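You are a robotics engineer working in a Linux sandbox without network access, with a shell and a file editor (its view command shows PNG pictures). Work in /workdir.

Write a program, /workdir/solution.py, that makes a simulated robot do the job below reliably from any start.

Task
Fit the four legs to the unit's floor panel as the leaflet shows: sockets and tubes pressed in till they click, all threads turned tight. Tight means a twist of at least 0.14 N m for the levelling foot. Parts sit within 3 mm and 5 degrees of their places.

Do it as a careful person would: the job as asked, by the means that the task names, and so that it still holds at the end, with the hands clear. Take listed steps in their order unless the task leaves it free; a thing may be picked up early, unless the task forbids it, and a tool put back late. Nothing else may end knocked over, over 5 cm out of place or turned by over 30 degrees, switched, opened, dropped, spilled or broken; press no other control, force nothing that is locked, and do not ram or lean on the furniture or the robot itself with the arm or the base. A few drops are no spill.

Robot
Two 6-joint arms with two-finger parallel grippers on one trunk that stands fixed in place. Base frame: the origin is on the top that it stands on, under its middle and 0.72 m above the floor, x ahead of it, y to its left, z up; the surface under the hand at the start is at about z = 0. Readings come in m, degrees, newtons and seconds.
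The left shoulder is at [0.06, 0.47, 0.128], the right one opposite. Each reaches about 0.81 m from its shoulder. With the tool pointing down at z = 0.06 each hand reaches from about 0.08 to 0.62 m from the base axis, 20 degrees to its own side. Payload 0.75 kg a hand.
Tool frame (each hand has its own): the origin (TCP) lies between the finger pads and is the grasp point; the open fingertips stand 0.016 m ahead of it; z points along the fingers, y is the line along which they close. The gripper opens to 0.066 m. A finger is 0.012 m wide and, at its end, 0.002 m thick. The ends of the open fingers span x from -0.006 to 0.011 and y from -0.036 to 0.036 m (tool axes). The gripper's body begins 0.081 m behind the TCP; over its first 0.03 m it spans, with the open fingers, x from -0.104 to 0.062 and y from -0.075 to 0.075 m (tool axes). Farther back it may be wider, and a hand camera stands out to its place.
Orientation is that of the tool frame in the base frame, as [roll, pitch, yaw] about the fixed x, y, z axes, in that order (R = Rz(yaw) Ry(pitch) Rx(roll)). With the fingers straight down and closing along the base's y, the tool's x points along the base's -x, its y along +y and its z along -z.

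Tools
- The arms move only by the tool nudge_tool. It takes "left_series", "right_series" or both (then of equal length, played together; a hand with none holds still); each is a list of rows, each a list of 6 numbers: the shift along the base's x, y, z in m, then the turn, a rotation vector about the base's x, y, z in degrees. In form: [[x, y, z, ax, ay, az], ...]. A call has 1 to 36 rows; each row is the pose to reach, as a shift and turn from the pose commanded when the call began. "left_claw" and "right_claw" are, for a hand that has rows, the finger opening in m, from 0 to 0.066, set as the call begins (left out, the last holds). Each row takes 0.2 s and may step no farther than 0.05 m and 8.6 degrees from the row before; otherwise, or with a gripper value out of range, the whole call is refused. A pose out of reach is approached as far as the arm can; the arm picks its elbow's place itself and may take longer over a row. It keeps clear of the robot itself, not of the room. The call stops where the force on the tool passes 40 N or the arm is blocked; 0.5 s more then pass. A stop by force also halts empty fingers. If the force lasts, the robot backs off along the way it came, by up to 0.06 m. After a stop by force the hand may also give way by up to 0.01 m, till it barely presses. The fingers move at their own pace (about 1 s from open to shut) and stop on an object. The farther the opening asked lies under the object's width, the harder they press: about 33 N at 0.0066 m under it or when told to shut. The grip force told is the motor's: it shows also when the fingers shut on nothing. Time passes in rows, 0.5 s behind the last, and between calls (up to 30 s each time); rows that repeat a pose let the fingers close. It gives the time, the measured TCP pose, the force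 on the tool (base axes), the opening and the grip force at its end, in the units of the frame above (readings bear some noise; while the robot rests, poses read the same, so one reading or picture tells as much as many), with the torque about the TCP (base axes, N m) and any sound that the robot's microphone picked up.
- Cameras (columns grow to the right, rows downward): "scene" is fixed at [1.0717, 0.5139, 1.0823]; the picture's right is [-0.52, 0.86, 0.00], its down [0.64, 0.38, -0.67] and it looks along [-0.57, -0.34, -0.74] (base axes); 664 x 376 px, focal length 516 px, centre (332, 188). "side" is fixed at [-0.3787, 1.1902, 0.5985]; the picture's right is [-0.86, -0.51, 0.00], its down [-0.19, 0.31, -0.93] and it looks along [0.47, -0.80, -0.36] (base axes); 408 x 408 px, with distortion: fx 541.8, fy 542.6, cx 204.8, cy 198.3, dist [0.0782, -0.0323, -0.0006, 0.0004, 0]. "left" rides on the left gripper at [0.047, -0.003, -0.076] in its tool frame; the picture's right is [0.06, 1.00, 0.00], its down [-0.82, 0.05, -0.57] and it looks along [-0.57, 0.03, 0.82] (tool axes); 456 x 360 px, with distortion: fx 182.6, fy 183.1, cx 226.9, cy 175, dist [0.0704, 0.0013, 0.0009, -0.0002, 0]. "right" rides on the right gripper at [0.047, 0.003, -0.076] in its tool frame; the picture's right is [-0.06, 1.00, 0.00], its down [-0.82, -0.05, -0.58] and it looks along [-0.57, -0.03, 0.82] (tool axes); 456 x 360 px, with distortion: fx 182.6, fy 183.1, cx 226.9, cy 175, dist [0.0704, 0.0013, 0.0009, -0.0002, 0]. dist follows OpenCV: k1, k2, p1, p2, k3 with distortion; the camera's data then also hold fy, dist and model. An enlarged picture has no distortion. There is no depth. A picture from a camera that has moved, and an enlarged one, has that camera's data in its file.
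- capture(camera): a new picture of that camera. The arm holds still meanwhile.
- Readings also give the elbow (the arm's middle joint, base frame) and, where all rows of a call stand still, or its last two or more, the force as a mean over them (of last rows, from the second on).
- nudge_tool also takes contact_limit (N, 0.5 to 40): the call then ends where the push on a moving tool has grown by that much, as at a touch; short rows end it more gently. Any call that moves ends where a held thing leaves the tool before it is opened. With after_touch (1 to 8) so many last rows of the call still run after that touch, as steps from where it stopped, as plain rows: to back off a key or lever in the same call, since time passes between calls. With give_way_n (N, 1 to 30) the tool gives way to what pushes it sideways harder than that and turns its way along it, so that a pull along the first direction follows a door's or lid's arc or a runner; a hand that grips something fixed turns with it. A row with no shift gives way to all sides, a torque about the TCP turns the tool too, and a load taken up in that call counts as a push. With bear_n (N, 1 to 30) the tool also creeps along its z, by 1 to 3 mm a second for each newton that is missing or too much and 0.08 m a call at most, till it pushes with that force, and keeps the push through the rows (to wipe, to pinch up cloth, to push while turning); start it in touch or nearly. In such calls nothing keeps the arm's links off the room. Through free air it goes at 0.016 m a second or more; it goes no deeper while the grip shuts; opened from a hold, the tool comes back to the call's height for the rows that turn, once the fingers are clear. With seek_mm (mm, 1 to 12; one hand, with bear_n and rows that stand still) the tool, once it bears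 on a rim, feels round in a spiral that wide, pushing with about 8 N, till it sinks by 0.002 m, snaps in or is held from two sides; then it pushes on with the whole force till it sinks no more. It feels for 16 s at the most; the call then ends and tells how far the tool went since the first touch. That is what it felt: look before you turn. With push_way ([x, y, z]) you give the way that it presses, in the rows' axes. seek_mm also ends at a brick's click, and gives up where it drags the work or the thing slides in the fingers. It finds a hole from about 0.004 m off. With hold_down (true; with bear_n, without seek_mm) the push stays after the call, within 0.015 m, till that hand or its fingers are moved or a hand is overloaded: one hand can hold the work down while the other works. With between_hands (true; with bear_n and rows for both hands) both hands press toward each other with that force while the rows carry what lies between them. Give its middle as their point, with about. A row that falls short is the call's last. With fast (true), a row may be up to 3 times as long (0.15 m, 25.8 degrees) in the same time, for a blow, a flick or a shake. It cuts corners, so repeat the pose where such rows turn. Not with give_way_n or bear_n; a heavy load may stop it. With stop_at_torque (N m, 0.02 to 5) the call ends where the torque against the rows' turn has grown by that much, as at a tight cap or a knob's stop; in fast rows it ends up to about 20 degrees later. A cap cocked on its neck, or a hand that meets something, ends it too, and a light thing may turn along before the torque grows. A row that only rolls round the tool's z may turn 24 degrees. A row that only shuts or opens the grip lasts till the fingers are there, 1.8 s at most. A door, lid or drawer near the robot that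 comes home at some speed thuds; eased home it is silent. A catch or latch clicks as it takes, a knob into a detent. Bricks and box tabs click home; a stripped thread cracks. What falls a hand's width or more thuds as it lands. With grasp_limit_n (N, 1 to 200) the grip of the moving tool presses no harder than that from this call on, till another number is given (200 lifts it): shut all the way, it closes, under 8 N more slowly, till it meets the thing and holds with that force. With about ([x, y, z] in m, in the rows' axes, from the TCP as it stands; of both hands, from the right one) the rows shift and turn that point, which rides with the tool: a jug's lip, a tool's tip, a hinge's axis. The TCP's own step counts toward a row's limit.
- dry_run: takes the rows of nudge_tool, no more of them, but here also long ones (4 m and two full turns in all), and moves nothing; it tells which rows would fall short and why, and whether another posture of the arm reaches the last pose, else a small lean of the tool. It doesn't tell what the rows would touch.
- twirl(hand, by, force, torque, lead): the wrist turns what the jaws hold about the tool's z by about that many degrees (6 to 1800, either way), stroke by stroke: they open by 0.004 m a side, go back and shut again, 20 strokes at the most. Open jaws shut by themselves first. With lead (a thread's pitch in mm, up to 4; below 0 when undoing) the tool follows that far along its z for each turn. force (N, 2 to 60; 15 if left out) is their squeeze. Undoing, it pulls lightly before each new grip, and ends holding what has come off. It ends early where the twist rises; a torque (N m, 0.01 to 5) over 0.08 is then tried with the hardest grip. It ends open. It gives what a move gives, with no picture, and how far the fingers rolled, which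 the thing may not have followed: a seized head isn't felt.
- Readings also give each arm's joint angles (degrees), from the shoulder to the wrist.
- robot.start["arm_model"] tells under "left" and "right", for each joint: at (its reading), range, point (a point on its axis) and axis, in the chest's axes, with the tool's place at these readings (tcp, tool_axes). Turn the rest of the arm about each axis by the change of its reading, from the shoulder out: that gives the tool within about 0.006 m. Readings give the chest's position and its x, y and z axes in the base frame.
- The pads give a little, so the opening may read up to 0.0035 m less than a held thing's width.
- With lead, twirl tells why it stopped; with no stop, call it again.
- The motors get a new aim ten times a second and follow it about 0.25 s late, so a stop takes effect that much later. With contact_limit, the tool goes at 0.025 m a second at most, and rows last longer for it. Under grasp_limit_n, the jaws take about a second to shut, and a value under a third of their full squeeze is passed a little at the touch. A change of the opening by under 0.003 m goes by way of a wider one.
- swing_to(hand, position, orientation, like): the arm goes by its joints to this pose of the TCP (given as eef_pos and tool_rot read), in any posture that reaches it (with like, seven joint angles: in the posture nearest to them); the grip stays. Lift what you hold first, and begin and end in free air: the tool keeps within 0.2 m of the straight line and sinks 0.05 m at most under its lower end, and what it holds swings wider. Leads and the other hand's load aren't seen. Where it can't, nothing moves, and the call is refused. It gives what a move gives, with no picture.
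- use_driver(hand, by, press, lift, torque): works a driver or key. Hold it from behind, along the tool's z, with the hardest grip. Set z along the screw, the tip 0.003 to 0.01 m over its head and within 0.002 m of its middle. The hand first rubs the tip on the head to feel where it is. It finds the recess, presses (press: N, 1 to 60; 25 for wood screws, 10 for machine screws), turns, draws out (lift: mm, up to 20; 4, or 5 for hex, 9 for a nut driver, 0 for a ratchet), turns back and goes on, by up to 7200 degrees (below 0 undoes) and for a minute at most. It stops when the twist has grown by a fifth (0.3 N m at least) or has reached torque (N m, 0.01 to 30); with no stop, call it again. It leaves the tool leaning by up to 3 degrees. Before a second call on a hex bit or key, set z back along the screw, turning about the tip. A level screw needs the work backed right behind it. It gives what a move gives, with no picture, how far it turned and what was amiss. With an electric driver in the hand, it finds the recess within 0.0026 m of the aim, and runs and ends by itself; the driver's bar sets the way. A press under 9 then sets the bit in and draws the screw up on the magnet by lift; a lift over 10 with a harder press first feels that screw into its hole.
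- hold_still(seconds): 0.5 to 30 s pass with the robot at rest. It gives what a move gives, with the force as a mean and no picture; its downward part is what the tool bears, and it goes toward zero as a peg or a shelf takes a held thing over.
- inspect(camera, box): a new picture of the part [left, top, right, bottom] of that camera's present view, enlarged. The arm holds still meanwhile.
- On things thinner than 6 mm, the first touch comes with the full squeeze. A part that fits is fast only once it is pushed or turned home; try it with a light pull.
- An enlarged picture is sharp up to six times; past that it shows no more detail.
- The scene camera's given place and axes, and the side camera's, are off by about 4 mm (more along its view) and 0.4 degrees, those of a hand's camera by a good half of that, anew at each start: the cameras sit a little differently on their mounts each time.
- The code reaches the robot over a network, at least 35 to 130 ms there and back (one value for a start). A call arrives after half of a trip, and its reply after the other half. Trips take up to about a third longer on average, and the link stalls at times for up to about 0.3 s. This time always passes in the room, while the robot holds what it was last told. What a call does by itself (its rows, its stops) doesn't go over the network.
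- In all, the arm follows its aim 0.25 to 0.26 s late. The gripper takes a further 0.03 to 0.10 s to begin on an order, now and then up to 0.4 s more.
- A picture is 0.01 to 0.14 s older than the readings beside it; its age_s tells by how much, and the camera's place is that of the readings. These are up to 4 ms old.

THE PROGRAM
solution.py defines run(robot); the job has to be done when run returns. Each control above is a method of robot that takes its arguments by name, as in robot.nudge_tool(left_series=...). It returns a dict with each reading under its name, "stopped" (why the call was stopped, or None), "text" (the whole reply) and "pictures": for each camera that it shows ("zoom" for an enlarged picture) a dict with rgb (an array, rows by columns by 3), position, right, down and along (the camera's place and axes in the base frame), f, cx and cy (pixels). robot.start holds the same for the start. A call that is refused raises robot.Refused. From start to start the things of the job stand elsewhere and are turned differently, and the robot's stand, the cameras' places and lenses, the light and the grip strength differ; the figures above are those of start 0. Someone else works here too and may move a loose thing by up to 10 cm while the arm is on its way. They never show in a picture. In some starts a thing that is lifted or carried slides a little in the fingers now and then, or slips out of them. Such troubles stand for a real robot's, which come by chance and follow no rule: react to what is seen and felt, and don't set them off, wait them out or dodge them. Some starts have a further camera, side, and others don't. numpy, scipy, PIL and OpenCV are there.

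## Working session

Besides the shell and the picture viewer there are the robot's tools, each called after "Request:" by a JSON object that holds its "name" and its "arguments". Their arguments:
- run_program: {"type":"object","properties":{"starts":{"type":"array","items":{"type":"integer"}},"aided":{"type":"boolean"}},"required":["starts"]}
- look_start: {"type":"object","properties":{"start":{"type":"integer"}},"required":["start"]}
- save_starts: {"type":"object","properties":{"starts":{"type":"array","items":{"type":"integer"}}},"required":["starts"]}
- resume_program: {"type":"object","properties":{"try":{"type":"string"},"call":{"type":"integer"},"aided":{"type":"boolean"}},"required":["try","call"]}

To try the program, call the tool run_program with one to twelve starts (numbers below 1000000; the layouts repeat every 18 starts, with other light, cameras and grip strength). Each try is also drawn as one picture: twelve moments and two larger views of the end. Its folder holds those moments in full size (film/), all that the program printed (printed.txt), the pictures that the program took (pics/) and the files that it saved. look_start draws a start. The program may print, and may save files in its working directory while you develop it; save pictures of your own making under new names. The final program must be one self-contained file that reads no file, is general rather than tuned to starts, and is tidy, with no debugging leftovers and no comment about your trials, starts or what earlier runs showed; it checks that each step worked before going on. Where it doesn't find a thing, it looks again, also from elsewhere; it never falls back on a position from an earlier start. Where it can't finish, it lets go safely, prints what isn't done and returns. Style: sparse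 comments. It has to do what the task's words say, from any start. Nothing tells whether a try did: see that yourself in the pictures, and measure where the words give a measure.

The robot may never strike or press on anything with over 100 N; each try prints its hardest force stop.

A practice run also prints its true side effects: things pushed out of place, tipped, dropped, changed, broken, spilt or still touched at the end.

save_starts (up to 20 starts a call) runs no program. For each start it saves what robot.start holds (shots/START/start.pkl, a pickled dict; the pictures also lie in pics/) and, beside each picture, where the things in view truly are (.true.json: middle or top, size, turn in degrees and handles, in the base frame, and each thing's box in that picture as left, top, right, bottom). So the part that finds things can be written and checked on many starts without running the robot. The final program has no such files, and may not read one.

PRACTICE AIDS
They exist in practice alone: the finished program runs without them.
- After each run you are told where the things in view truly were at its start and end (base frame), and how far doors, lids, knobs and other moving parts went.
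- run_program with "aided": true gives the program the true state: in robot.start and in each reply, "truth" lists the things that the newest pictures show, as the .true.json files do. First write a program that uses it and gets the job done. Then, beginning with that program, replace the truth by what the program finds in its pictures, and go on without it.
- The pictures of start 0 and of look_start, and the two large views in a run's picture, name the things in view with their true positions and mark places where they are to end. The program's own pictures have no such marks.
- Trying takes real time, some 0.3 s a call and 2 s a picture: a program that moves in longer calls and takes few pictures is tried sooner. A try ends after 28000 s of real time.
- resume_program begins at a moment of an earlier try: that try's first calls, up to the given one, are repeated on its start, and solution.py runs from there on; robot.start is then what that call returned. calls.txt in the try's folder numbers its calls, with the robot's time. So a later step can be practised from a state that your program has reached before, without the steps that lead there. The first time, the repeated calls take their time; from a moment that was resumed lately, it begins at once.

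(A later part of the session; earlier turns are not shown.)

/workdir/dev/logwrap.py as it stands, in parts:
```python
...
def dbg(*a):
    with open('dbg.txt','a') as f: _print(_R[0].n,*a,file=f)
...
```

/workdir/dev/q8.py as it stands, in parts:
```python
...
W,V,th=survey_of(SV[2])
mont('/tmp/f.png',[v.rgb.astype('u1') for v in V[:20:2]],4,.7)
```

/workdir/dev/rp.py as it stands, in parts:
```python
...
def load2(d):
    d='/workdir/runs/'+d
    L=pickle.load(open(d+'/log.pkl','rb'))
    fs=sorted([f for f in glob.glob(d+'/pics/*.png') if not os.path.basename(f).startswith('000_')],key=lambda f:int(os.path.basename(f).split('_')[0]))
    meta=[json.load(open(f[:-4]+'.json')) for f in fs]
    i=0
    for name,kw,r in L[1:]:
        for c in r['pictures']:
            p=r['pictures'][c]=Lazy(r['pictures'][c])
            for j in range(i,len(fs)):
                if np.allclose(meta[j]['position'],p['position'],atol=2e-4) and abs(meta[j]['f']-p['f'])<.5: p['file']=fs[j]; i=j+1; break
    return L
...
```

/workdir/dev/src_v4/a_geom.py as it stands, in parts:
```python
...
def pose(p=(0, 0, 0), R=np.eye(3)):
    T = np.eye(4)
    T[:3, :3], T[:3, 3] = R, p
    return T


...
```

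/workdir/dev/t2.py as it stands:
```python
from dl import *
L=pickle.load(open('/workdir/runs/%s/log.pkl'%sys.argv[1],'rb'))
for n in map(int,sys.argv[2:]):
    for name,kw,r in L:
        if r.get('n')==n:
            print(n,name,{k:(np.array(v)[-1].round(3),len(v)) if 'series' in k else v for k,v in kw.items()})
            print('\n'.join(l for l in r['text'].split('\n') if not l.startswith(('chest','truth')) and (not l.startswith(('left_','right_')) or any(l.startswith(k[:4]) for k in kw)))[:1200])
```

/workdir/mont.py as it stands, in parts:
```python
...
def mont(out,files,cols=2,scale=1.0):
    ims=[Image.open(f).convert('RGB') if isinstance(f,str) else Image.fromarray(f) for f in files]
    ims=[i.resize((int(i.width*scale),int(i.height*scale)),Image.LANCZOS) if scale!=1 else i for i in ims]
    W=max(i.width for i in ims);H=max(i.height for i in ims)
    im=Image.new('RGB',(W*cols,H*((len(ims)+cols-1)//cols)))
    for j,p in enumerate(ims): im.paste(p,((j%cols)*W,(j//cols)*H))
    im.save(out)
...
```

Request:
{"name": "run_program", "arguments": {"starts": [12601,12620,12639,12659,12678,12697,12717,12738,12757,12777,12796,12815], "aided": true}}

```text
start 12601: the program ran to its end; ended at 3142 s after 1537 calls; force stops 0; side effects: none; picture: runs/022_start12601/film.png
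truly, at the start (base frame, m): unit floor panel middle [0.353, 0.048, 0.009], turned -93.0 degrees; leg socket middle [0.049, 0.281, 0.02], turned 16.0 degrees; leg tube middle [0.363, 0.46, 0.045], turned 91.0 degrees; levelling foot middle [0.426, 0.298, 0.018], turned 110.0 degrees; leg socket middle [0.346, -0.324, 0.02], turned -109.0 degrees; leg tube middle [0.403, -0.245, 0.045], turned 160.0 degrees; levelling foot middle [0.293, -0.198, 0.018], turned 133.0 degrees; leg socket middle [0.182, 0.408, 0.02], turned 11.0 degrees; leg tube middle [0.219, 0.313, 0.045], turned -36.0 degrees; levelling foot middle [0.298, 0.342, 0.018], turned 167.0 degrees; leg socket middle [0.082, -0.275, 0.02], turned -109.0 degrees; leg tube middle [0.5, -0.378, 0.045], turned -49.0 degrees; levelling foot middle [0.172, -0.05, 0.018], turned -177.0 degrees; spoon rest middle [0.419, -0.438, 0.025], turned 0.0 degrees; cross divider middle [0.315, -0.51, 0.027], turned 0.0 degrees; spoon rest middle [0.327, -0.438, 0.025], turned 0.0 degrees
truly, at the end (base frame, m): unit floor panel middle [0.353, 0.048, 0.009], turned -93.0 degrees; leg socket middle [0.44, 0.183, 0.028], turned -3.0 degrees; leg tube middle [0.363, 0.46, 0.045], turned 91.0 degrees; levelling foot middle [0.456, 0.301, 0.018], turned 124.0 degrees; leg socket middle [0.265, -0.088, 0.028], turned -93.0 degrees; leg tube middle [0.403, -0.245, 0.045], turned 160.0 degrees; levelling foot middle [0.293, -0.198, 0.018], turned 133.0 degrees; leg socket middle [0.28, 0.192, 0.028], turned 177.0 degrees; leg tube middle [0.219, 0.313, 0.045], turned -36.0 degrees; levelling foot middle [0.287, 0.353, 0.018], turned 157.0 degrees; leg socket middle [0.199, -0.079, 0.027], turned -74.0 degrees; leg tube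 middle [0.5, -0.378, 0.045], turned -49.0 degrees; levelling foot middle [0.165, -0.04, 0.018], turned -171.0 degrees; cross divider middle [0.315, -0.51, 0.027], turned 0.0 degrees; spoon rest middle [0.235, -0.438, 0.025], turned 0.0 degrees; spoon rest middle [0.327, -0.438, 0.025], turned 0.0 degrees
78 Setback: test drop
175 Setback: test drop
258 Setback: what looked like a socket is none
390 Setback: the left arm can't reach the place
414 Setback: the left arm was stopped: out of reach
434 Setback: test drop
646 Setback: what looked like a socket is none
715 Setback: a socket is not where it was
776 Setback: no socket was found
837 Setback: no socket was found
906 Setback: a socket is not where it was
967 Setback: no socket was found
1028 Setback: no socket was found
1089 Setback: no socket was found
1150 Setback: no socket was found
1211 Setback: no socket was found
1272 Setback: no socket was found
1333 Setback: no socket was found
1394 Setback: no socket was found
1463 Setback: a socket is not where it was
1524 Setback: no socket was found
1537 Not fitted at the corner near (0.28, 0.19): tube, foot
1537 Not fitted at the corner near (0.26, -0.09): tube, foot
1537 Not fitted at the corner near (0.42, -0.09): socket, tube, foot
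1537 Not fitted at the corner near (0.44, 0.19): tube, foot

start 12620: the program ran to its end; ended at 1873 s after 991 calls; force stops 0; side effects: none; picture: runs/022_start12620/film.png
truly, at the start (base frame, m): unit floor panel middle [0.319, 0.053, 0.009], turned -90.0 degrees; leg socket middle [0.465, 0.419, 0.02], turned 139.0 degrees; leg tube middle [0.348, 0.331, 0.045], turned -91.0 degrees; levelling foot middle [0.369, 0.431, 0.018], turned 2.0 degrees; leg socket middle [0.095, -0.084, 0.02], turned -72.0 degrees; leg tube middle [0.267, -0.177, 0.045], turned -168.0 degrees; levelling foot middle [0.101, 0.031, 0.018], turned 55.0 degrees; leg socket middle [0.258, 0.3, 0.02], turned -75.0 degrees; leg tube middle [0.158, 0.283, 0.045], turned -135.0 degrees; levelling foot middle [0.244, 0.39, 0.018], turned 166.0 degrees; leg socket middle [0.606, -0.278, 0.02], turned 93.0 degrees; leg tube middle [0.155, -0.239, 0.045], turned 172.0 degrees; levelling foot middle [0.258, -0.359, 0.018], turned 124.0 degrees; leaflet middle [0.581, 0.071, 0.092], turned -83.0 degrees
truly, at the end (base frame, m): unit floor panel middle [0.319, 0.052, 0.009], turned -90.0 degrees; leg socket middle [0.238, 0.192, 0.028], turned 0.0 degrees; leg tube middle [0.238, 0.192, 0.069], turned -145.0 degrees; levelling foot middle [0.238, 0.192, 0.112], turned -30.0 degrees; leg socket middle [0.239, -0.088, 0.028], turned 90.0 degrees; leg tube middle [0.239, -0.088, 0.069], turned -148.0 degrees; levelling foot middle [0.399, -0.087, 0.112], turned 12.0 degrees; leg socket middle [0.398, 0.193, 0.028], turned -180.0 degrees; leg tube middle [0.398, 0.193, 0.069], turned -162.0 degrees; levelling foot middle [0.398, 0.193, 0.112], turned 137.0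 degrees; leg socket middle [0.399, -0.087, 0.028], turned -180.0 degrees; leg tube middle [0.399, -0.087, 0.069], turned -158.0 degrees; levelling foot middle [0.239, -0.088, 0.112], turned 78.0 degrees; cross divider middle [0.315, -0.51, 0.027], turned 0.0 degrees; spoon rest middle [0.235, -0.438, 0.025], turned 0.0 degrees; spoon rest middle [0.327, -0.438, 0.025], turned 0.0 degrees
83 Setback: test drop
169 Setback: the left arm was stopped: out of reach
281 Setback: the left hand did not get hold of the socket
341 Setback: the left arm was stopped: out of reach
361 Setback: test drop

start 12639: the program ran to its end; ended at 2278 s after 1172 calls; force stops 0; side effects: none; picture: runs/022_start12639/film.png
truly, at the start (base frame, m): unit floor panel middle [0.311, -0.005, 0.009], turned -92.0 degrees; leg socket middle [0.286, 0.397, 0.02], turned -16.0 degrees; leg tube middle [0.352, 0.269, 0.045], turned 170.0 degrees; levelling foot middle [0.146, 0.272, 0.018], turned 78.0 degrees; leg socket middle [0.302, -0.421, 0.02], turned -96.0 degrees; leg tube middle [0.517, -0.447, 0.045], turned -141.0 degrees; levelling foot middle [0.439, -0.325, 0.018], turned -129.0 degrees; leg socket middle [0.24, 0.287, 0.02], turned 137.0 degrees; leg tube middle [0.43, 0.284, 0.045], turned 71.0 degrees; levelling foot middle [0.595, 0.279, 0.018], turned 168.0 degrees; leg socket middle [0.265, -0.314, 0.02], turned -132.0 degrees; leg tube middle [0.115, -0.297, 0.045], turned 148.0 degrees; levelling foot middle [0.379, -0.237, 0.018], turned -9.0 degrees; leaflet middle [0.597, -0.024, 0.092], turned -91.0 degrees; spoon rest middle [0.327, -0.488, 0.025], turned 0.0 degrees; spoon rest middle [0.235, -0.488, 0.025], turned 0.0 degrees
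truly, at the end (base frame, m): unit floor panel middle [0.31, -0.005, 0.009], turned -92.0 degrees; leg socket middle [0.234, 0.137, 0.028], turned -92.0 degrees; leg tube middle [0.234, 0.137, 0.069], turned 164.0 degrees; levelling foot middle [0.234, 0.137, 0.112], turned 88.0 degrees; leg socket middle [0.226, -0.143, 0.028], turned -92.0 degrees; leg tube middle [0.386, -0.148, 0.069], turned -84.0 degrees; levelling foot middle [0.386, -0.148, 0.112], turned 160.0 degrees; leg socket middle [0.394, 0.132, 0.028], turned -92.0 degrees; leg tube middle [0.394, 0.132, 0.069], turned 47.0 degrees; levelling foot middle [0.394, 0.132, 0.112], turned 21.0 degrees; leg socket middle [0.386, -0.148, 0.028], turned -92.0 degrees; leg tube middle [0.226, -0.143, 0.069], turned 131.0 degrees; levelling foot middle [0.226, -0.143, 0.112], turned 125.0 degrees; spoon rest middle [0.235, -0.488, 0.025], turned 0.0 degrees; spoon rest middle [0.327, -0.488, 0.025], turned 0.0 degrees; cross divider middle [0.315, -0.56, 0.027], turned 0.0 degrees
73 Setback: test drop
183 Setback: test drop
304 Setback: test drop
389 Setback: what looked like a socket is none
488 Setback: the left arm was stopped: out of reach
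492 Setback: the left arm was stopped: out of reach
927 Setback: test drop

start 12659: the program ran to its end; ended at 1792 s after 885 calls; force stops 1, the hardest at 40 N; side effects: none; picture: runs/022_start12659/film.png
truly, at the start (base frame, m): unit floor panel middle [0.293, 0.021, 0.009], turned -1.0 degrees; leg socket middle [0.207, 0.218, 0.02], turned -9.0 degrees; leg tube middle [0.412, 0.484, 0.045], turned 38.0 degrees; levelling foot middle [0.299, 0.351, 0.018], turned -128.0 degrees; leg socket middle [0.348, -0.343, 0.02], turned -68.0 degrees; leg tube middle [0.172, -0.324, 0.045], turned 1.0 degrees; levelling foot middle [0.462, -0.203, 0.018], turned -35.0 degrees; leg socket middle [0.548, 0.343, 0.02], turned -91.0 degrees; leg tube middle [0.295, 0.473, 0.045], turned 31.0 degrees; levelling foot middle [0.388, 0.306, 0.018], turned -92.0 degrees; leg socket middle [0.454, -0.338, 0.02], turned 114.0 degrees; leg tube middle [0.305, -0.153, 0.045], turned -125.0 degrees; levelling foot middle [0.262, -0.291, 0.018], turned 23.0 degrees; leaflet middle [0.608, 0.031, 0.092], turned -91.0 degrees; spoon rest middle [0.327, -0.438, 0.025], turned 0.0 degrees; spoon rest middle [0.419, -0.438, 0.025], turned 0.0 degrees
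truly, at the end (base frame, m): unit floor panel middle [0.275, 0.013, 0.009], turned -8.0 degrees; leg socket middle [0.427, 0.073, 0.031], turned -98.0 degrees; leg tube middle [0.147, 0.111, 0.069], turned -44.0 degrees; levelling foot middle [0.369, 0.298, 0.018], turned -16.0 degrees; leg socket middle [0.126, -0.048, 0.028], turned -98.0 degrees; leg tube middle [0.126, -0.048, 0.069], turned 23.0 degrees; levelling foot middle [0.462, -0.203, 0.018], turned -35.0 degrees; leg socket middle [0.147, 0.111, 0.028], turned 172.0 degrees; leg tube middle [0.432, 0.072, 0.072], turned -82.0 degrees; levelling foot middle [0.147, 0.111, 0.112], turned -143.0 degrees; leg socket middle [0.403, -0.085, 0.028], turned 172.0 degrees; leg tube middle [0.403, -0.085, 0.069], turned -85.0 degrees; levelling foot middle [0.126, -0.048, 0.112], turned 61.0 degrees; cross divider middle [0.315, -0.51, 0.027], turned 0.0 degrees; spoon rest middle [0.327, -0.438, 0.025], turned 0.0 degrees; spoon rest middle [0.235, -0.438, 0.025], turned 0.0 degrees
73 Setback: test drop
75 Setback: the left arm was stopped: out of reach
209 Setback: test drop
211 Setback: the left arm was stopped: out of reach
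610 Setback: test drop
686 Setback: the left arm was stopped: stopped in row 7 (left hand): the force on the tool passed its limit at 40 N (the readings are from after the stop); the commanded pose is now the measured one
731 Setback: the panel is not where it was
755 Setback: the panel is not where it was
769 Setback: the panel is not where it was
783 Setback: the panel is not where it was
816 Setback: a foot does not go into its place
830 Setback: the panel is not where it was
850 Setback: a foot does not go into its place
885 Not fitted at the corner near (0.42, 0.08): foot
885 Not fitted at the corner near (0.40, -0.08): foot

start 12678: the program ran to its end; ended at 2776 s after 1317 calls; force stops 0; side effects: none; picture: runs/022_start12678/film.png
truly, at the start (base frame, m): unit floor panel middle [0.249, 0.06, 0.009], turned 1.0 degrees; leg socket middle [0.457, 0.323, 0.02], turned -124.0 degrees; leg tube middle [0.279, 0.377, 0.045], turned 52.0 degrees; levelling foot middle [0.197, 0.29, 0.018], turned -52.0 degrees; leg socket middle [0.218, -0.161, 0.02], turned 81.0 degrees; leg tube middle [0.293, -0.217, 0.045], turned 99.0 degrees; levelling foot middle [0.136, -0.332, 0.018], turned 78.0 degrees; leg socket middle [0.191, 0.388, 0.02], turned 85.0 degrees; leg tube middle [0.351, 0.32, 0.045], turned -166.0 degrees; levelling foot middle [0.541, 0.432, 0.018], turned 174.0 degrees; leg socket middle [0.417, -0.359, 0.02], turned 85.0 degrees; leg tube middle [0.341, -0.15, 0.045], turned -107.0 degrees; levelling foot middle [0.448, -0.273, 0.018], turned -144.0 degrees; leaflet middle [0.557, 0.013, 0.092], turned -94.0 degrees
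truly, at the end (base frame, m): unit floor panel middle [0.244, 0.041, 0.009], turned -4.0 degrees; leg socket middle [0.389, 0.111, 0.028], turned 86.0 degrees; leg tube middle [0.378, -0.049, 0.069], turned 98.0 degrees; levelling foot middle [0.389, 0.111, 0.112], turned -12.0 degrees; leg socket middle [0.378, -0.049, 0.028], turned -94.0 degrees; leg tube middle [0.098, -0.028, 0.069], turned 62.0 degrees; levelling foot middle [0.098, -0.028, 0.112], turned 1.0 degrees; leg socket middle [0.11, 0.131, 0.028], turned 176.0 degrees; leg tube middle [0.11, 0.131, 0.069], turned 147.0 degrees; levelling foot middle [0.11, 0.131, 0.112], turned 42.0 degrees; leg socket middle [0.098, -0.028, 0.028], turned -4.0 degrees; leg tube middle [0.389, 0.111, 0.069], turned -158.0 degrees; levelling foot middle [0.378, -0.049, 0.112], turned 48.0 degrees; cross divider middle [0.315, -0.51, 0.027], turned 0.0 degrees; spoon rest middle [0.235, -0.438, 0.025], turned 0.0 degrees; spoon rest middle [0.327, -0.438, 0.025], turned 0.0 degrees
73 Setback: test drop
195 Setback: test drop
318 Setback: test drop
477 Setback: test drop
580 Setback: what looked like a tube is none
714 Setback: what looked like a tube is none
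807 Setback: the left arm was stopped: out of reach
862 Setback: the left arm was stopped: out of reach
866 Setback: the left arm was stopped: out of reach
1081 Setback: test drop

start 12697: the program ran to its end; ended at 2790 s after 1261 calls; force stops 0; side effects: none; picture: runs/022_start12697/film.png
truly, at the start (base frame, m): unit floor panel middle [0.254, 0.037, 0.009], turned 87.0 degrees; leg socket middle [0.386, 0.362, 0.02], turned 154.0 degrees; leg tube middle [0.456, 0.258, 0.045], turned 16.0 degrees; levelling foot middle [0.259, 0.346, 0.018], turned -138.0 degrees; leg socket middle [0.437, -0.17, 0.02], turned -10.0 degrees; leg tube middle [0.561, -0.238, 0.045], turned 93.0 degrees; levelling foot middle [0.26, -0.354, 0.018], turned 94.0 degrees; leg socket middle [0.13, 0.293, 0.02], turned 125.0 degrees; leg tube middle [0.447, 0.101, 0.045], turned -101.0 degrees; levelling foot middle [0.477, 0.381, 0.018], turned 179.0 degrees; leg socket middle [0.257, -0.254, 0.02], turned 93.0 degrees; leg tube middle [0.401, -0.305, 0.045], turned -43.0 degrees; levelling foot middle [0.143, -0.238, 0.018], turned 50.0 degrees; leaflet middle [0.601, 0.038, 0.092], turned -90.0 degrees; spoon rest middle [0.327, -0.438, 0.025], turned 0.0 degrees; spoon rest middle [0.419, -0.438, 0.025], turned 0.0 degrees
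truly, at the end (base frame, m): unit floor panel middle [0.253, 0.037, 0.009], turned 87.0 degrees; leg socket middle [0.18, 0.181, 0.028], turned 87.0 degrees; leg tube middle [0.456, 0.258, 0.045], turned 16.0 degrees; levelling foot middle [0.259, 0.346, 0.018], turned -138.0 degrees; leg socket middle [0.327, -0.106, 0.028], turned -93.0 degrees; leg tube middle [0.561, -0.238, 0.045], turned 93.0 degrees; levelling foot middle [0.26, -0.354, 0.018], turned 94.0 degrees; leg socket middle [0.215, 0.231, 0.034], turned 144.0 degrees; leg tube middle [0.447, 0.101, 0.045], turned -101.0 degrees; levelling foot middle [0.477, 0.381, 0.018], turned 179.0 degrees; leg socket middle [0.167, -0.099, 0.028], turned 87.0 degrees; leg tube middle [0.401, -0.305, 0.045], turned -43.0 degrees; levelling foot middle [0.143, -0.238, 0.018], turned 50.0 degrees; cross divider middle [0.315, -0.51, 0.027], turned 0.0 degrees; spoon rest middle [0.327, -0.438, 0.025], turned 0.0 degrees; spoon rest middle [0.235, -0.438, 0.025], turned 0.0 degrees
73 Setback: test drop
155 Setback: what looked like a socket is none
217 Setback: test drop
221 Setback: the right arm was stopped: out of reach
311 Setback: what looked like a socket is none
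394 Setback: no socket was found
455 Setback: no socket was found
516 Setback: no socket was found
577 Setback: no socket was found
638 Setback: no socket was found
699 Setback: no socket was found
760 Setback: no socket was found
821 Setback: no socket was found
882 Setback: no socket was found
943 Setback: no socket was found
1004 Setback: no socket was found
1065 Setback: no socket was found
1126 Setback: no socket was found
1187 Setback: no socket was found
1248 Setback: no socket was found
1261 Not fitted at the corner near (0.18, 0.18): tube, foot
1261 Not fitted at the corner near (0.16, -0.10): tube, foot
1261 Not fitted at the corner near (0.32, -0.11): tube, foot
1261 Not fitted at the corner near (0.34, 0.17): socket, tube, foot

start 12717: the program ran to its end; ended at 2944 s after 1489 calls; force stops 0; side effects: none; picture: runs/022_start12717/film.png
truly, at the start (base frame, m): unit floor panel middle [0.281, 0.119, 0.009], turned -164.0 degrees; leg socket middle [0.25, 0.348, 0.02], turned 40.0 degrees; leg tube middle [0.144, 0.334, 0.045], turned -76.0 degrees; levelling foot middle [0.367, 0.353, 0.018], turned 79.0 degrees; leg socket middle [0.068, -0.191, 0.02], turned 116.0 degrees; leg tube middle [0.374, -0.161, 0.045], turned -120.0 degrees; levelling foot middle [0.249, -0.131, 0.018], turned 107.0 degrees; leg socket middle [0.233, 0.486, 0.02], turned 138.0 degrees; leg tube middle [0.152, 0.551, 0.055], turned 120.0 degrees; levelling foot middle [0.448, 0.47, 0.018], turned 152.0 degrees; leg socket middle [0.523, -0.281, 0.02], turned 83.0 degrees; leg tube middle [0.461, -0.126, 0.045], turned -48.0 degrees; levelling foot middle [0.159, -0.131, 0.018], turned -133.0 degrees; leaflet middle [0.599, 0.14, 0.092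], turned -90.0 degrees; spoon rest middle [0.327, -0.338, 0.025], turned 0.0 degrees; spoon rest middle [0.235, -0.338, 0.025], turned 0.0 degrees
truly, at the end (base frame, m): unit floor panel middle [0.282, 0.119, 0.009], turned -164.0 degrees; leg socket middle [0.34, 0.276, 0.027], turned 20.0 degrees; leg tube middle [0.144, 0.334, 0.045], turned -76.0 degrees; levelling foot middle [0.367, 0.353, 0.018], turned 79.0 degrees; leg socket middle [0.075, -0.022, 0.025], turned 104.0 degrees; leg tube middle [0.374, -0.161, 0.045], turned -120.0 degrees; levelling foot middle [0.249, -0.131, 0.018], turned 107.0 degrees; leg socket middle [0.125, 0.158, 0.028], turned 106.0 degrees; leg tube middle [0.168, 0.564, 0.045], turned 128.0 degrees; levelling foot middle [0.448, 0.47, 0.018], turned 152.0 degrees; leg socket middle [0.169, 0.004, 0.029], turned 106.0 degrees; leg tube middle [0.461, -0.126, 0.045], turned -48.0 degrees; levelling foot middle [0.159, -0.131, 0.018], turned -133.0 degrees; cross divider middle [0.315, -0.454, 0.027], turned 0.0 degrees; cross divider middle [0.315, -0.41, 0.027], turned 0.0 degrees; spoon rest middle [0.235, -0.338, 0.025], turned 0.0 degrees
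73 Setback: test drop
167 Setback: test drop
173 Setback: the right arm was stopped: out of reach
261 Setback: what looked like a socket is none
292 Setback: what looked like a socket is none
399 Setback: the left arm can't reach the place
477 Setback: the left arm can't reach the place
556 Setback: what looked like a foot is none
581 Setback: the left arm can't reach the place
662 Setback: the left arm can't reach the place
744 Setback: the left arm can't reach the place
823 Setback: the left arm can't reach the place
903 Setback: the left arm can't reach the place
984 Setback: the left arm can't reach the place
1065 Setback: the left arm can't reach the place
1147 Setback: the left arm can't reach the place
1229 Setback: the left arm can't reach the place
1310 Setback: the left arm can't reach the place
1392 Setback: the left arm can't reach the place
1476 Setback: what looked like a socket is none
1489 Not fitted at the corner near (0.40, 0.23): socket, tube, foot
1489 Not fitted at the corner near (0.13, 0.16): tube, foot
1489 Not fitted at the corner near (0.17, 0.00): tube, foot
1489 Not fitted at the corner near (0.44, 0.08): socket, tube, foot

start 12738: the program ran to its end; ended at 1087 s after 887 calls; force stops 15, the hardest at 63 N; side effects: leg socket3 is still touched; leg socket1 is still touched; picture: runs/022_start12738/film.png
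truly, at the start (base frame, m): unit floor panel middle [0.351, 0.02, 0.009], turned -88.0 degrees; leg socket middle [0.11, 0.3, 0.02], turned 73.0 degrees; leg tube middle [0.588, 0.406, 0.045], turned -175.0 degrees; levelling foot middle [0.446, 0.33, 0.018], turned 37.0 degrees; leg socket middle [0.059, -0.134, 0.02], turned 131.0 degrees; leg tube middle [0.566, -0.291, 0.045], turned -121.0 degrees; levelling foot middle [0.128, 0.165, 0.018], turned -149.0 degrees; leg socket middle [0.28, 0.44, 0.02], turned 99.0 degrees; leg tube middle [0.37, 0.476, 0.045], turned -129.0 degrees; levelling foot middle [0.342, 0.312, 0.018], turned -8.0 degrees; leg socket middle [0.21, -0.328, 0.02], turned -112.0 degrees; leg tube middle [0.34, -0.308, 0.045], turned -110.0 degrees; levelling foot middle [0.294, -0.226, 0.018], turned -56.0 degrees; leaflet middle [0.591, 0.057, 0.092], turned -90.0 degrees; spoon rest middle [0.327, -0.438, 0.025], turned 0.0 degrees; spoon rest middle [0.419, -0.438, 0.025], turned 0.0 degrees
truly, at the end (base frame, m): unit floor panel middle [0.353, 0.023, 0.009], turned -87.0 degrees; leg socket middle [0.377, 0.177, 0.045], turned -148.0 degrees; leg tube middle [0.588, 0.406, 0.045], turned -175.0 degrees; levelling foot middle [0.446, 0.33, 0.018], turned 37.0 degrees; leg socket middle [0.28, -0.121, 0.029], turned -177.0 degrees; leg tube middle [0.566, -0.291, 0.045], turned -121.0 degrees; levelling foot middle [0.128, 0.165, 0.018], turned -149.0 degrees; leg socket middle [0.426, 0.166, 0.028], turned 3.0 degrees; leg tube middle [0.37, 0.476, 0.045], turned -129.0 degrees; levelling foot middle [0.342, 0.312, 0.018], turned -8.0 degrees; leg socket middle [0.129, -0.123, 0.118], turned -172.0 degrees; leg tube middle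 [0.34, -0.308, 0.045], turned -110.0 degrees; levelling foot middle [0.3, -0.238, 0.018], turned -57.0 degrees; spoon rest middle [0.235, -0.438, 0.025], turned 0.0 degrees; spoon rest middle [0.327, -0.438, 0.025], turned 0.0 degrees; orange work t-shirt middle [0.171, 0.788, 0.044], its own corners (two of the hem, then the upper outer ends) [[0.135, 0.781, 0.003], [0.097, 0.817, 0.002], [0.221, 0.859, 0.001], [0.248, 0.677, 0.001]], the middle of its top edge [0.17, 0.783, 0.009], 13% lying open
nded pose is now the measured one
485 Setback: the right arm was stopped: stopped in row 5 (right hand): the force on the tool passed its limit at 47 N (the readings are from after the stop); the commanded pose is now the measured one
513 Setback: the right arm was stopped: stopped in row 5 (right hand): the force on the tool passed its limit at 47 N (the readings are from after the stop); the commanded pose is now the measured one
543 Setback: the right arm was stopped: stopped in row 5 (right hand): the force on the tool passed its limit at 47 N (the readings are from after the stop); the commanded pose is now the measured one
574 Setback: the right arm was stopped: stopped in row 5 (right hand): the force on the tool passed its limit at 58 N (the readings are from after the stop); the commanded pose is now the measured one
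607 Setback: the right arm was stopped: stopped in row 4 (right hand): the force on the tool passed its limit at 40 N (the readings are from after the stop); the commanded pose is now the measured one
641 Setback: the right arm was stopped: stopped in row 10 (right hand): the force on the tool passed its limit at 51 N (the readings are from after the stop); the commanded pose is now the measured one
663 Setback: the right arm was stopped: stopped in row 9 (right hand): the force on the tool passed its limit at 58 N (the readings are from after the stop); the commanded pose is now the measured one
697 Setback: the right arm was stopped: stopped in row 6 (right hand): the force on the tool passed its limit at 48 N (the readings are from after the stop); the commanded pose is now the measured one
732 Setback: the right arm was stopped: stopped in row 8 (right hand): the force on the tool passed its limit at 40 N (the readings are from after the stop); the commanded pose is now the measured one
755 Setback: the right arm was stopped: stopped in row 8 (right hand): the force on the tool passed its limit at 40 N (the readings are from after the stop); the commanded pose is now the measured one
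790 Setback: the right arm was stopped: stopped in row 9 (right hand): the force on the tool passed its limit at 49 N (the readings are from after the stop); the commanded pose is now the measured one
887 Not fitted at the corner near (0.44, -0.12): socket, tube, foot
887 Not fitted at the corner near (0.43, 0.16): tube, foot
887 Not fitted at the corner near (0.27, 0.15): socket, tube, foot
887 Not fitted at the corner near (0.28, -0.13): tube, foot

start 12757: the program ran to its end; ended at 3689 s after 1931 calls; force stops 0; side effects: none; picture: runs/022_start12757/film.png
truly, at the start (base frame, m): unit floor panel middle [0.337, 0.02, 0.009], turned 92.0 degrees; leg socket middle [0.293, 0.348, 0.02], turned -164.0 degrees; leg tube middle [0.163, 0.313, 0.045], turned 84.0 degrees; levelling foot middle [0.444, 0.466, 0.018], turned 138.0 degrees; leg socket middle [0.178, -0.228, 0.02], turned 158.0 degrees; leg tube middle [0.147, 0.044, 0.045], turned 99.0 degrees; levelling foot middle [0.253, -0.373, 0.018], turned -85.0 degrees; leg socket middle [0.073, 0.097, 0.02], turned 90.0 degrees; leg tube middle [0.367, 0.278, 0.045], turned -61.0 degrees; levelling foot middle [0.074, 0.325, 0.018], turned 116.0 degrees; leg socket middle [0.359, -0.228, 0.02], turned 107.0 degrees; leg tube middle [0.542, -0.299, 0.045], turned -101.0 degrees; levelling foot middle [0.415, -0.324, 0.018], turned -102.0 degrees; spoon rest middle [0.327, -0.438, 0.025], turned 0.0 degrees; spoon rest middle [0.235, -0.438, 0.025], turned 0.0 degrees; leaflet middle [0.595, 0.074, 0.092], turned -94.0 degrees
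truly, at the end (base frame, m): unit floor panel middle [0.336, 0.021, 0.009], turned 92.0 degrees; leg socket middle [0.411, 0.164, 0.028], turned -178.0 degrees; leg tube middle [0.411, 0.164, 0.069], turned 67.0 degrees; levelling foot middle [0.444, 0.466, 0.018], turned 138.0 degrees; leg socket middle [0.261, -0.121, 0.028], turned -88.0 degrees; leg tube middle [0.065, -0.038, 0.019], turned -31.0 degrees; levelling foot middle [0.253, -0.373, 0.018], turned -85.0 degrees; leg socket middle [0.252, 0.158, 0.028], turned 92.0 degrees; leg tube middle [0.252, 0.158, 0.069], turned -15.0 degrees; levelling foot middle [0.074, 0.325, 0.018], turned 116.0 degrees; leg socket middle [0.42, -0.116, 0.028], turned -178.0 degrees; leg tube middle [0.261, -0.121, 0.069], turned -70.0 degrees; levelling foot middle [0.415, -0.324, 0.018], turned -102.0 degrees; cross divider middle [0.315, -0.51, 0.027], turned 0.0 degrees; spoon rest middle [0.235, -0.438, 0.025], turned 0.0 degrees; spoon rest middle [0.327, -0.438, 0.025], turned 0.0 degrees
72 Setback: test drop
167 Setback: test drop
261 Setback: the left arm was stopped: out of reach
277 Setback: something is in the left hand's way
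321 Setback: the left arm was stopped: out of reach
406 Setback: test drop
572 Setback: the right arm can't reach the place
598 Setback: what looked like a tube is none
627 Setback: what looked like a tube is none
707 Setback: the right arm can't reach the place
805 Setback: the right arm can't reach the place
883 Setback: the right arm can't reach the place
962 Setback: the right arm can't reach the place
1040 Setback: the right arm can't reach the place
1120 Setback: the right arm can't reach the place
1199 Setback: the right arm can't reach the place
1280 Setback: the right arm can't reach the place
1359 Setback: the right arm can't reach the place
1439 Setback: the right arm can't reach the place
1519 Setback: the right arm can't reach the place
1599 Setback: the right arm can't reach the place
1680 Setback: the right arm can't reach the place
1759 Setback: the right arm can't reach the place
1839 Setback: the right arm can't reach the place
1920 Setback: the right arm can't reach the place
1931 Not fitted at the corner near (0.43, -0.12): tube, foot
1931 Not fitted at the corner near (0.42, 0.16): foot
1931 Not fitted at the corner near (0.26, 0.16): foot
1931 Not fitted at the corner near (0.27, -0.12): foot

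start 12777: the program ran to its end; ended at 1782 s after 864 calls; force stops 0; side effects: none; picture: runs/022_start12777/film.png
truly, at the start (base frame, m): unit floor panel middle [0.315, 0.04, 0.009], turned -90.0 degrees; leg socket middle [0.495, 0.411, 0.02], turned -150.0 degrees; leg tube middle [0.377, 0.311, 0.045], turned -129.0 degrees; levelling foot middle [0.051, 0.27, 0.018], turned -52.0 degrees; leg socket middle [0.204, -0.195, 0.02], turned -56.0 degrees; leg tube middle [0.524, -0.285, 0.045], turned 18.0 degrees; levelling foot middle [0.048, -0.099, 0.018], turned 46.0 degrees; leg socket middle [0.294, 0.399, 0.02], turned 144.0 degrees; leg tube middle [0.473, 0.088, 0.045], turned -179.0 degrees; levelling foot middle [0.277, 0.302, 0.018], turned -126.0 degrees; leg socket middle [0.212, -0.35, 0.02], turned -88.0 degrees; leg tube middle [0.41, -0.286, 0.045], turned 172.0 degrees; levelling foot middle [0.604, -0.335, 0.018], turned 107.0 degrees; leaflet middle [0.597, 0.021, 0.092], turned -91.0 degrees; spoon rest middle [0.327, -0.438, 0.025], turned 0.0 degrees; spoon rest middle [0.419, -0.438, 0.025], turned 0.0 degrees
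truly, at the end (base frame, m): unit floor panel middle [0.314, 0.04, 0.009], turned -90.0 degrees; leg socket middle [0.234, 0.18, 0.028], turned 90.0 degrees; leg tube middle [0.394, 0.18, 0.069], turned -172.0 degrees; levelling foot middle [0.234, 0.18, 0.112], turned -24.0 degrees; leg socket middle [0.234, -0.1, 0.028], turned -90.0 degrees; leg tube middle [0.234, -0.1, 0.069], turned 106.0 degrees; levelling foot middle [0.234, -0.1, 0.112], turned -13.0 degrees; leg socket middle [0.394, 0.18, 0.028], turned 0.0 degrees; leg tube middle [0.234, 0.18, 0.069], turned -88.0 degrees; levelling foot middle [0.394, 0.18, 0.112], turned 143.0 degrees; leg socket middle [0.394, -0.1, 0.028], turned -90.0 degrees; leg tube middle [0.394, -0.1, 0.069], turned -171.0 degrees; levelling foot middle [0.394, -0.1, 0.112], turned 142.0 degrees; cross divider middle [0.315, -0.51, 0.027], turned 0.0 degrees; spoon rest middle [0.235, -0.438, 0.025], turned 0.0 degrees; spoon rest middle [0.327, -0.438, 0.025], turned 0.0 degrees
73 Setback: test drop
188 Setback: test drop
394 Setback: test drop

start 12796: the program ran to its end; ended at 1786 s after 862 calls; force stops 0; side effects: none; picture: runs/022_start12796/film.png
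truly, at the start (base frame, m): unit floor panel middle [0.33, 0.039, 0.009], turned -93.0 degrees; leg socket middle [0.417, 0.358, 0.02], turned -37.0 degrees; leg tube middle [0.518, 0.397, 0.045], turned 21.0 degrees; levelling foot middle [0.354, 0.474, 0.018], turned 5.0 degrees; leg socket middle [0.44, -0.218, 0.02], turned -36.0 degrees; leg tube middle [0.551, -0.269, 0.045], turned 109.0 degrees; levelling foot middle [0.176, -0.271, 0.018], turned -147.0 degrees; leg socket middle [0.14, 0.244, 0.02], turned 123.0 degrees; leg tube middle [0.38, 0.274, 0.045], turned -157.0 degrees; levelling foot middle [0.247, 0.349, 0.018], turned 36.0 degrees; leg socket middle [0.345, -0.287, 0.02], turned -142.0 degrees; leg tube middle [0.436, -0.343, 0.045], turned -53.0 degrees; levelling foot middle [0.206, -0.371, 0.018], turned 81.0 degrees; leaflet middle [0.595, 0.009, 0.092], turned -92.0 degrees; spoon rest middle [0.327, -0.438, 0.025], turned 0.0 degrees; spoon rest middle [0.419, -0.438, 0.025], turned 0.0 degrees
truly, at the end (base frame, m): unit floor panel middle [0.33, 0.039, 0.009], turned -93.0 degrees; leg socket middle [0.259, 0.184, 0.028], turned -3.0 degrees; leg tube middle [0.419, 0.174, 0.069], turned -41.0 degrees; levelling foot middle [0.419, 0.174, 0.112], turned 19.0 degrees; leg socket middle [0.402, -0.105, 0.028], turned 87.0 degrees; leg tube middle [0.402, -0.105, 0.069], turned -33.0 degrees; levelling foot middle [0.402, -0.105, 0.112], turned 3.0 degrees; leg socket middle [0.419, 0.174, 0.028], turned -3.0 degrees; leg tube middle [0.259, 0.184, 0.069], turned -175.0 degrees; levelling foot middle [0.259, 0.184, 0.112], turned 17.0 degrees; leg socket middle [0.242, -0.096, 0.028], turned -93.0 degrees; leg tube middle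 [0.242, -0.096, 0.069], turned -72.0 degrees; levelling foot middle [0.242, -0.096, 0.112], turned 80.0 degrees; cross divider middle [0.315, -0.51, 0.027], turned 0.0 degrees; spoon rest middle [0.235, -0.438, 0.025], turned 0.0 degrees; spoon rest middle [0.327, -0.438, 0.025], turned 0.0 degrees
73 Setback: test drop
484 Setback: test drop
648 Setback: what looked like a foot is a tube
725 Setback: the foot has turned in the fingers

start 12815: the program ran to its end; ended at 1511 s after 756 calls; force stops 0; side effects: none; picture: runs/022_start12815/film.png
truly, at the start (base frame, m): unit floor panel middle [0.315, -0.01, 0.009], turned -90.0 degrees; leg socket middle [0.387, 0.296, 0.02], turned -161.0 degrees; leg tube middle [0.496, 0.375, 0.045], turned -131.0 degrees; levelling foot middle [0.17, 0.256, 0.018], turned -18.0 degrees; leg socket middle [0.313, -0.364, 0.02], turned -73.0 degrees; leg tube middle [0.457, -0.284, 0.045], turned -69.0 degrees; levelling foot middle [0.216, -0.374, 0.018], turned -76.0 degrees; leg socket middle [0.395, 0.403, 0.02], turned 108.0 degrees; leg tube middle [0.265, 0.417, 0.045], turned 60.0 degrees; levelling foot middle [0.285, 0.267, 0.018], turned 47.0 degrees; leg socket middle [0.17, -0.281, 0.02], turned 94.0 degrees; leg tube middle [0.42, -0.387, 0.045], turned -111.0 degrees; levelling foot middle [0.291, -0.274, 0.018], turned 40.0 degrees; leaflet middle [0.616, -0.062, 0.092], turned -91.0 degrees; spoon rest middle [0.327, -0.488, 0.025], turned 0.0 degrees; spoon rest middle [0.235, -0.488, 0.025], turned 0.0 degrees
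truly, at the end (base frame, m): unit floor panel middle [0.315, -0.01, 0.009], turned -90.0 degrees; leg socket middle [0.236, 0.13, 0.028], turned 180.0 degrees; leg tube middle [0.236, 0.13, 0.069], turned -175.0 degrees; levelling foot middle [0.236, 0.13, 0.112], turned -32.0 degrees; leg socket middle [0.235, -0.15, 0.028], turned 180.0 degrees; leg tube middle [0.235, -0.15, 0.069], turned 7.0 degrees; levelling foot middle [0.235, -0.15, 0.112], turned -53.0 degrees; leg socket middle [0.396, 0.13, 0.028], turned 90.0 degrees; leg tube middle [0.396, 0.13, 0.069], turned 16.0 degrees; levelling foot middle [0.396, 0.13, 0.112], turned 34.0 degrees; leg socket middle [0.395, -0.15, 0.028], turned 90.0 degrees; leg tube middle [0.395, -0.15, 0.069], turned -137.0 degrees; levelling foot middle [0.395, -0.15, 0.112], turned 29.0 degrees; spoon rest middle [0.235, -0.488, 0.025], turned 0.0 degrees; spoon rest middle [0.327, -0.488, 0.025], turned 0.0 degrees; cross divider middle [0.315, -0.56, 0.027], turned 0.0 degrees
82 Setback: test drop
265 Setback: test drop
```

```bash
cd /workdir/dev; cat > f.sh <<'EOF'
#!/bin/bash
# f.sh run lo hi [more patterns to drop]
r=$1; a=$2; b=$3; shift 3
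grep -v -e settle -e stroke -e ' press ' -e ' near ' "$@" /workdir/runs/$r/dbg.txt | awk -v a=$a -v b=$b '$1>a && $1<b' | sed 's/   */ /g; s/; the commanded pose.*//; s/ wall=.*//' | cut -c1-${W:-150}
EOF
chmod +x f.sh; ./f.sh 022_start12659 605 860 -e 'option' | head -70
```

```text
607 gripped 0.0528 [ 1.18 -0.21 0.98] 27.2
610 DROP foot 20 [0.33 0.33 0.2 ]
610 !! Setback: test drop
670 survey [('f', 0.46, -0.2), ('f', 0.288, 0.352)] leaflet [0.51 0.04]
670 CK foot [0.29 0.35] left 0 left t=1359
676 table fit foot [-1.68 -0.04 0.84] tilt 179 0.10
680 gripped 0.0378 [-0.91 0.95 -1.68] 26.5
684 held fit [-3.11 -0.11 -0.16] [ 4.15 -0.11 0.26 0.13 1.48 1.1 ] 0.01 0.0378
684 held fit [-3.12 -0.12 -0.14] [ 4.14 -0.12 0.29 -1.42 1.5 0.07] 0.03 0.0378
686 !! Setback: the left arm was stopped: stopped in row 7 (left hand): the force on the tool passed its limit at 40 N (the readings are from after th
696 held fit [-3.36 0.01 0.54] [-0.24 0.14 0.68 -0.56 0.72 -0.67] 0.03 0.0378
696 held fit [-3.48 0.06 2.25] [-0.36 0.18 2.39 0.02 3.38 -0.35] 0.12 0.0378
699 lower 1 [-0.12 -0.86 -0.73 -0.37 0.06 -0.2 ] [0.6, -2.1, 3.0] 0.0378 []
701 CK foot [0.28 0.1 ] left 0 left t=1461
704 panel? left False 372 0.60 1.1 [ 0.28 -0.3 -0.04 -0. -0.09 -0.1 ]
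706 table fit foot [-2.39 -0.83 5.61] tilt 75 0.22
710 gripped 0.0528 [-1. 1.74 -1.07] 26.8
715 held fit [-5.32 0.03 33.47] [ 4.63 0.03 -0.1 -0.54 2.51 -1.27] 0.26 0.0528
718 lower 1 [ 1.21 -0.21 -0.29 -0.14 -0.34 0.19] [1.8, 0.2, 7.8] 0.0528 []
720 CK foot [0.34 0.27] left 0 left t=1507
723 panel? left True 25 0.93 4.4 [ 4.66 -0.45 0.68 -0.06 -0.29 0.28]
725 table fit foot [-0.53 0.19 -0.2 ] tilt 0 0.23
727 gripped 0.0537 [1.15 0.2 0.26] 26.7
731 held fit [ 1.36 -0.51 35.47] [-1.91 -0.51 1.22 0.71 -0.44 -0.08] 0.38 0.0535
731 panel? left False 300 0.61 2.5 [ 1.02 -0.82 0.76 0.06 0.13 0.04]
731 !! Setback: the panel is not where it was
739 held fit [ 1.37 -0.04 35.29] [ 0.01 0.47 -0.18 -0.77 -0.05 -0.3 ] 0.40 0.0535
742 lower 1 [-0.03 -0.76 -0.78 -0.2 0.06 0.03] [0.7, -1.9, 2.7] 0.0535 []
744 CK foot [0.28 0.06] left 0 left t=1553
749 table fit foot [-0.21 -0.41 -0.24] tilt 0 0.24
751 gripped 0.053 [ 0.49 -0.16 -0.06] 27.6
755 held fit [ 2.64 0.13 34.49] [ 0.43 0.13 0.54 -0.54 0.54 0.62] 0.35 0.053
755 panel? left False 129 0.41 2.7 [ 0.62 -0.91 0.52 0.09 -0.19 -0.02]
755 !! Setback: the panel is not where it was
761 panel? left False 355 0.64 0.6 [-0.01 0.04 -0.24 0.05 -0.04 0.02]
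765 panel? left False 358 0.65 2.0 [ 0.2 -0.07 -0.13 0.04 -0.03 0.48]
765 panel? left False 359 0.64 2.2 [-0.26 -0.07 -0.11 0.03 0. 0.42]
769 held fit [ 2.18 -0.15 34.77] [-0.46 -0.28 0.28 0.51 -0.63 0.14] 0.44 0.053
769 panel? left False 501 0.60 1.7 [ 0.11 -0.25 0.12 -0.06 0.05 0.31]
769 !! Setback: the panel is not where it was
775 panel? left False 363 0.64 0.8 [-0.46 -0.19 -0.23 0.08 -0.04 0.5 ]
779 panel? left False 361 0.64 1.6 [-0.15 -0.25 -0.15 0.06 -0.02 0.35]
779 panel? left False 361 0.64 2.1 [-0.26 -0.23 -0.1 0.05 -0. 0.38]
783 held fit [ 1.87 -0.74 35.11] [-0.31 -0.6 0.34 0.98 -0.22 -0.59] 0.31 0.053
783 panel? left False 184 0.53 1.8 [ 0.63 -0.53 0.33 0.06 0.17 0.19]
783 !! Setback: the panel is not where it was
791 held fit [ 2.35 -0.11 34.57] [ 0.48 0.64 -0.54 -1.07 0.78 0.4 ] 0.38 0.053
795 lower 1 [-0.21 -0.02 -0.79 0.02 -0.08 0.38] [-0.5, -0.3, 4.7] 0.053 []
797 CK foot [0.35 0.28] left 0 left t=1640
800 panel? left False 65 0.79 3.0 [ 2.13 -2.12 1.95 -0.21 -0.06 0.05]
802 table fit foot [ 0.49 -0.45 -0.04] tilt 0 0.24
804 gripped 0.0537 [-0.34 -0.03 0.44] 27.2
808 held fit [ 1.38 -0.2 35.12] [-0.29 -0.2 0.68 0.46 0.56 -0.84] 0.23 0.0537
808 panel? left True 288 0.67 3.8 [ 0.11 0.6 2.94 -0.1 0.15 -0.09]
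814 lower 1 [ 0.86 -0.69 20.19 -0.67 -0.47 0.06] [8.3, -9.5, 7.5] 0.0537 []
815 lower 4 [ 0.94 -0.67 20.07 -0.54 -0.36 -0.04] [-3.2, 4.7, 3.9] 0.0537 []
816 lower 8 [-1.55 -0.6 17.84 -0.15 0.06 -0.21] [2.1, -2.9, 13.5] 0.0537 []
816 !! Setback: a foot does not go into its place
822 panel? left False 353 0.62 1.1 [-0.95 -0.51 -0.47 0.09 -0.06 0.46]
826 panel? left False 347 0.61 2.0 [-0.59 -0.34 -0.38 0.08 -0.01 0.36]
826 panel? left False 347 0.61 2.3 [-0.59 -0.29 -0.3 0.07 0.01 0.36]
830 held fit [-3.18 0.48 34.7 ] [-4.57 0.68 -0.42 -1.43 -9.71 -1.61] 0.32 0.0537
830 panel? left False 119 0.42 2.3 [ 0.83 -0.47 0.67 -0.07 0.2 0.06]
830 !! Setback: the panel is not where it was
836 panel? left False 342 0.61 1.0 [-0.93 -0.28 -0.42 0.11 -0.04 0.44]
840 panel? left False 348 0.62 1.8 [-0.65 -0.14 -0.27 0.08 0.02 0.35]
840 panel? left False 341 0.60 2.2 [-0.64 -0.11 -0.22 0.08 0.04 0.34]
844 held fit [-3.03 0.23 34.2 ] [ 0.16 -0.25 -0.5 0.34 -0.04 -0.42] 0.46 0.0537
848 lower 1 [ 2.13 -1.09 21.65 -0.73 -0.99 0.1 ] [3.3, -3.0, 12.9] 0.0537 []
849 lower 4 [ 1.74 -0.37 21.72 -0.53 -0.41 -0.25] [-4.7, 6.8, 2.8] 0.0537 []
```

```bash
cd /workdir/dev; ./f.sh 022_start12659 676 700 -e 'held' | head; python3 t2.py 022_start12659 683 685 686 | grep -e eef -e rot -e wrist -e nudge; echo; echo 12601; ./f.sh 022_start12601 170 720 -e 'option' -e 'panel?' -e ' lower ' -e 'held fit' -e 'on leg' | sed 's/survey.*/survey/' | head -70
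```

```text
677 option cost -5.43 of -5.43 0.0 polar [-27.85 0.25 0.03 26.55 24.58 -49.2 ]
680 gripped 0.0378 [-0.91 0.95 -1.68] 26.5
682 option cost 0.00 of 0.00 0 polar [-48.91 0.36 0.03 -0.49 0.46 35.48]
686 !! Setback: the left arm was stopped: stopped in row 7 (left hand): the force on the tool passed its limit at 40 N (the readings are from after th
694 option cost 0.06 of 0.06 0 polar [-60.67 0.44 0.05 -43.57 22.68 25.35]
699 lower 1 [-0.12 -0.86 -0.73 -0.37 0.06 -0.2 ] [0.6, -2.1, 3.0] 0.0378 []
683 nudge_tool {'left_series': (array([  0.032,  -0.144,   0.024,  46.429,  72.753, -35.43 ]), 33)}
left_eef_pos: [0.3114, 0.1758, 0.0736]
left_tool_rot: [176.1, -27.8, 128.9]
left_wrist_force: [-2.8, 2.2, 23.0]
685 nudge_tool {'left_series': (array([ 0.003, -0.003, -0.01 , -1.889, -0.006,  0.69 ]), 7)}
left_eef_pos: [0.3166, 0.1713, 0.0685]
left_tool_rot: [177.4, -25.0, 129.2]
left_wrist_force: [-8.0, 9.2, 28.9]
686 nudge_tool {'left_series': (array([ 0.   , -0.   , -0.008, -0.022,  0.019, -0.061]), 8)}
left_eef_pos: [0.3176, 0.1708, 0.0683]
left_tool_rot: [177.3, -24.4, 129.3]
left_wrist_force: [-3.9, 5.3, 3.0]

12601
172 gripped 0.0408 [0.33 1.08 1. ] 28.4
175 DROP socket 35 [ 0.21 -0.12 0.16]
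175 !! Setback: test drop
236 survey
236 CK socket [ 0.35 -0.32] right 1 right t=445
241 table fit socket [-0.51 -2.87 12.91] tilt 177 -0.34
246 table fit socket [-0.05 0.88 4.72] tilt 177 -0.25
252 table fit socket [ 0.16 -1.3 10.47] tilt 171 -0.25
258 table fit socket [-2.29 2.65 13.07] tilt 173 -0.31
258 !! Setback: what looked like a socket is none
263 CK socket [ 0.35 -0.32] right 1 right t=544
269 table fit socket [-1.46 0.22 0.79] tilt 0 0.30
271 gripped 0.0408 [-0.44 0.63 1.44] 27.5
284 CK socket [0.43 0.25] left 0 left t=582
291 table fit socket [-2.18 -1.4 -0.26] tilt 178 0.18
296 gripped 0.0507 [-0.27 0.06 -0.95] 27.9
308 CK socket [0.52 0.46] left 0 left t=633
314 table fit socket [1.69 0.24 4.3 ] tilt 100 0.22
322 gripped 0.0413 [-1.59 -0.47 -2.75] 28.3
390 !! Setback: the left arm can't reach the place
411 CK socket [0.42 0.61] left 0 left t=689
414 !! Setback: the left arm was stopped: out of reach
423 CK socket [0.42 0.61] left 0 left t=703
429 table fit socket [ 1.76 0.72 -0.77] tilt 1 0.29
431 gripped 0.0406 [0.85 0.15 0.52] 28.0
434 DROP socket 20 [0.38 0.3 0.16]
434 !! Setback: test drop
494 survey
494 CK socket [0.37 0.28] left 0 left t=825
501 table fit socket [-2.02 0.74 4.16] tilt 100 0.22
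509 gripped 0.0419 [ 1.98 -1.57 0.22] 28.0
520 CK socket [0.44 0.61] left 0 left t=908
526 table fit socket [-0.12 0.02 3.66] tilt 101 0.22
530 gripped 0.0419 [ 0.03 -0.72 0.86] 27.5
544 CK socket [0.37 0.63] left 0 left t=954
550 table fit socket [-0.19 0.81 -0.63] tilt 1 0.30
552 gripped 0.0419 [-2.11 -1.28 0.3 ] 27.4
619 survey
619 CK socket [ 0.2 -0.08] right 2 right t=1079
625 table fit socket [ 3.65 -1.82 9.01] tilt 172 -0.29
632 table fit socket [2.2 0.13 5.45] tilt 172 -0.30
639 table fit socket [ 1.44 -0.58 10.32] tilt 1 -0.24
646 table fit socket [-1.2 0.23 3.59] tilt 175 -0.29
646 !! Setback: what looked like a socket is none
707 survey
707 CK socket [ 0.2 -0.08] right 2 right t=1284
715 !! Setback: a socket is not where it was
```

```bash
cd /workdir/dev; cat > pic2.py <<'EOF'
from rp import *
# pic2.py cols scale run:n,n,n run:n ...
ims=[]
for a in sys.argv[3:]:
    run,ns=a.split(':'); L=load2(glob.glob('/workdir/runs/'+run.replace('_','_start'))[0].split('/')[-1]); P={r.get('n',i):p for i,(_,_,r) in enumerate(L) for p in r['pictures'].values() if 'file' in p}
    for n in map(int,ns.split(',')):
        n=min(P,key=lambda k:abs(k-n+.1)); im=P[n]['rgb'].copy(); cv2.putText(im,run[4:]+' '+str(n),(5,20),0,.6,(255,0,0),2); ims.append(im)
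mont('/tmp/f.png',ims,int(sys.argv[1]),float(sys.argv[2]))
EOF
python3 pic2.py 4 0.8 022_12659:684 022_12601:258,646 022_12697:155,311 022_12717:261,292,556 022_12639:389 022_12678:580,714 022_12757:598
```

```text
(no output)
```

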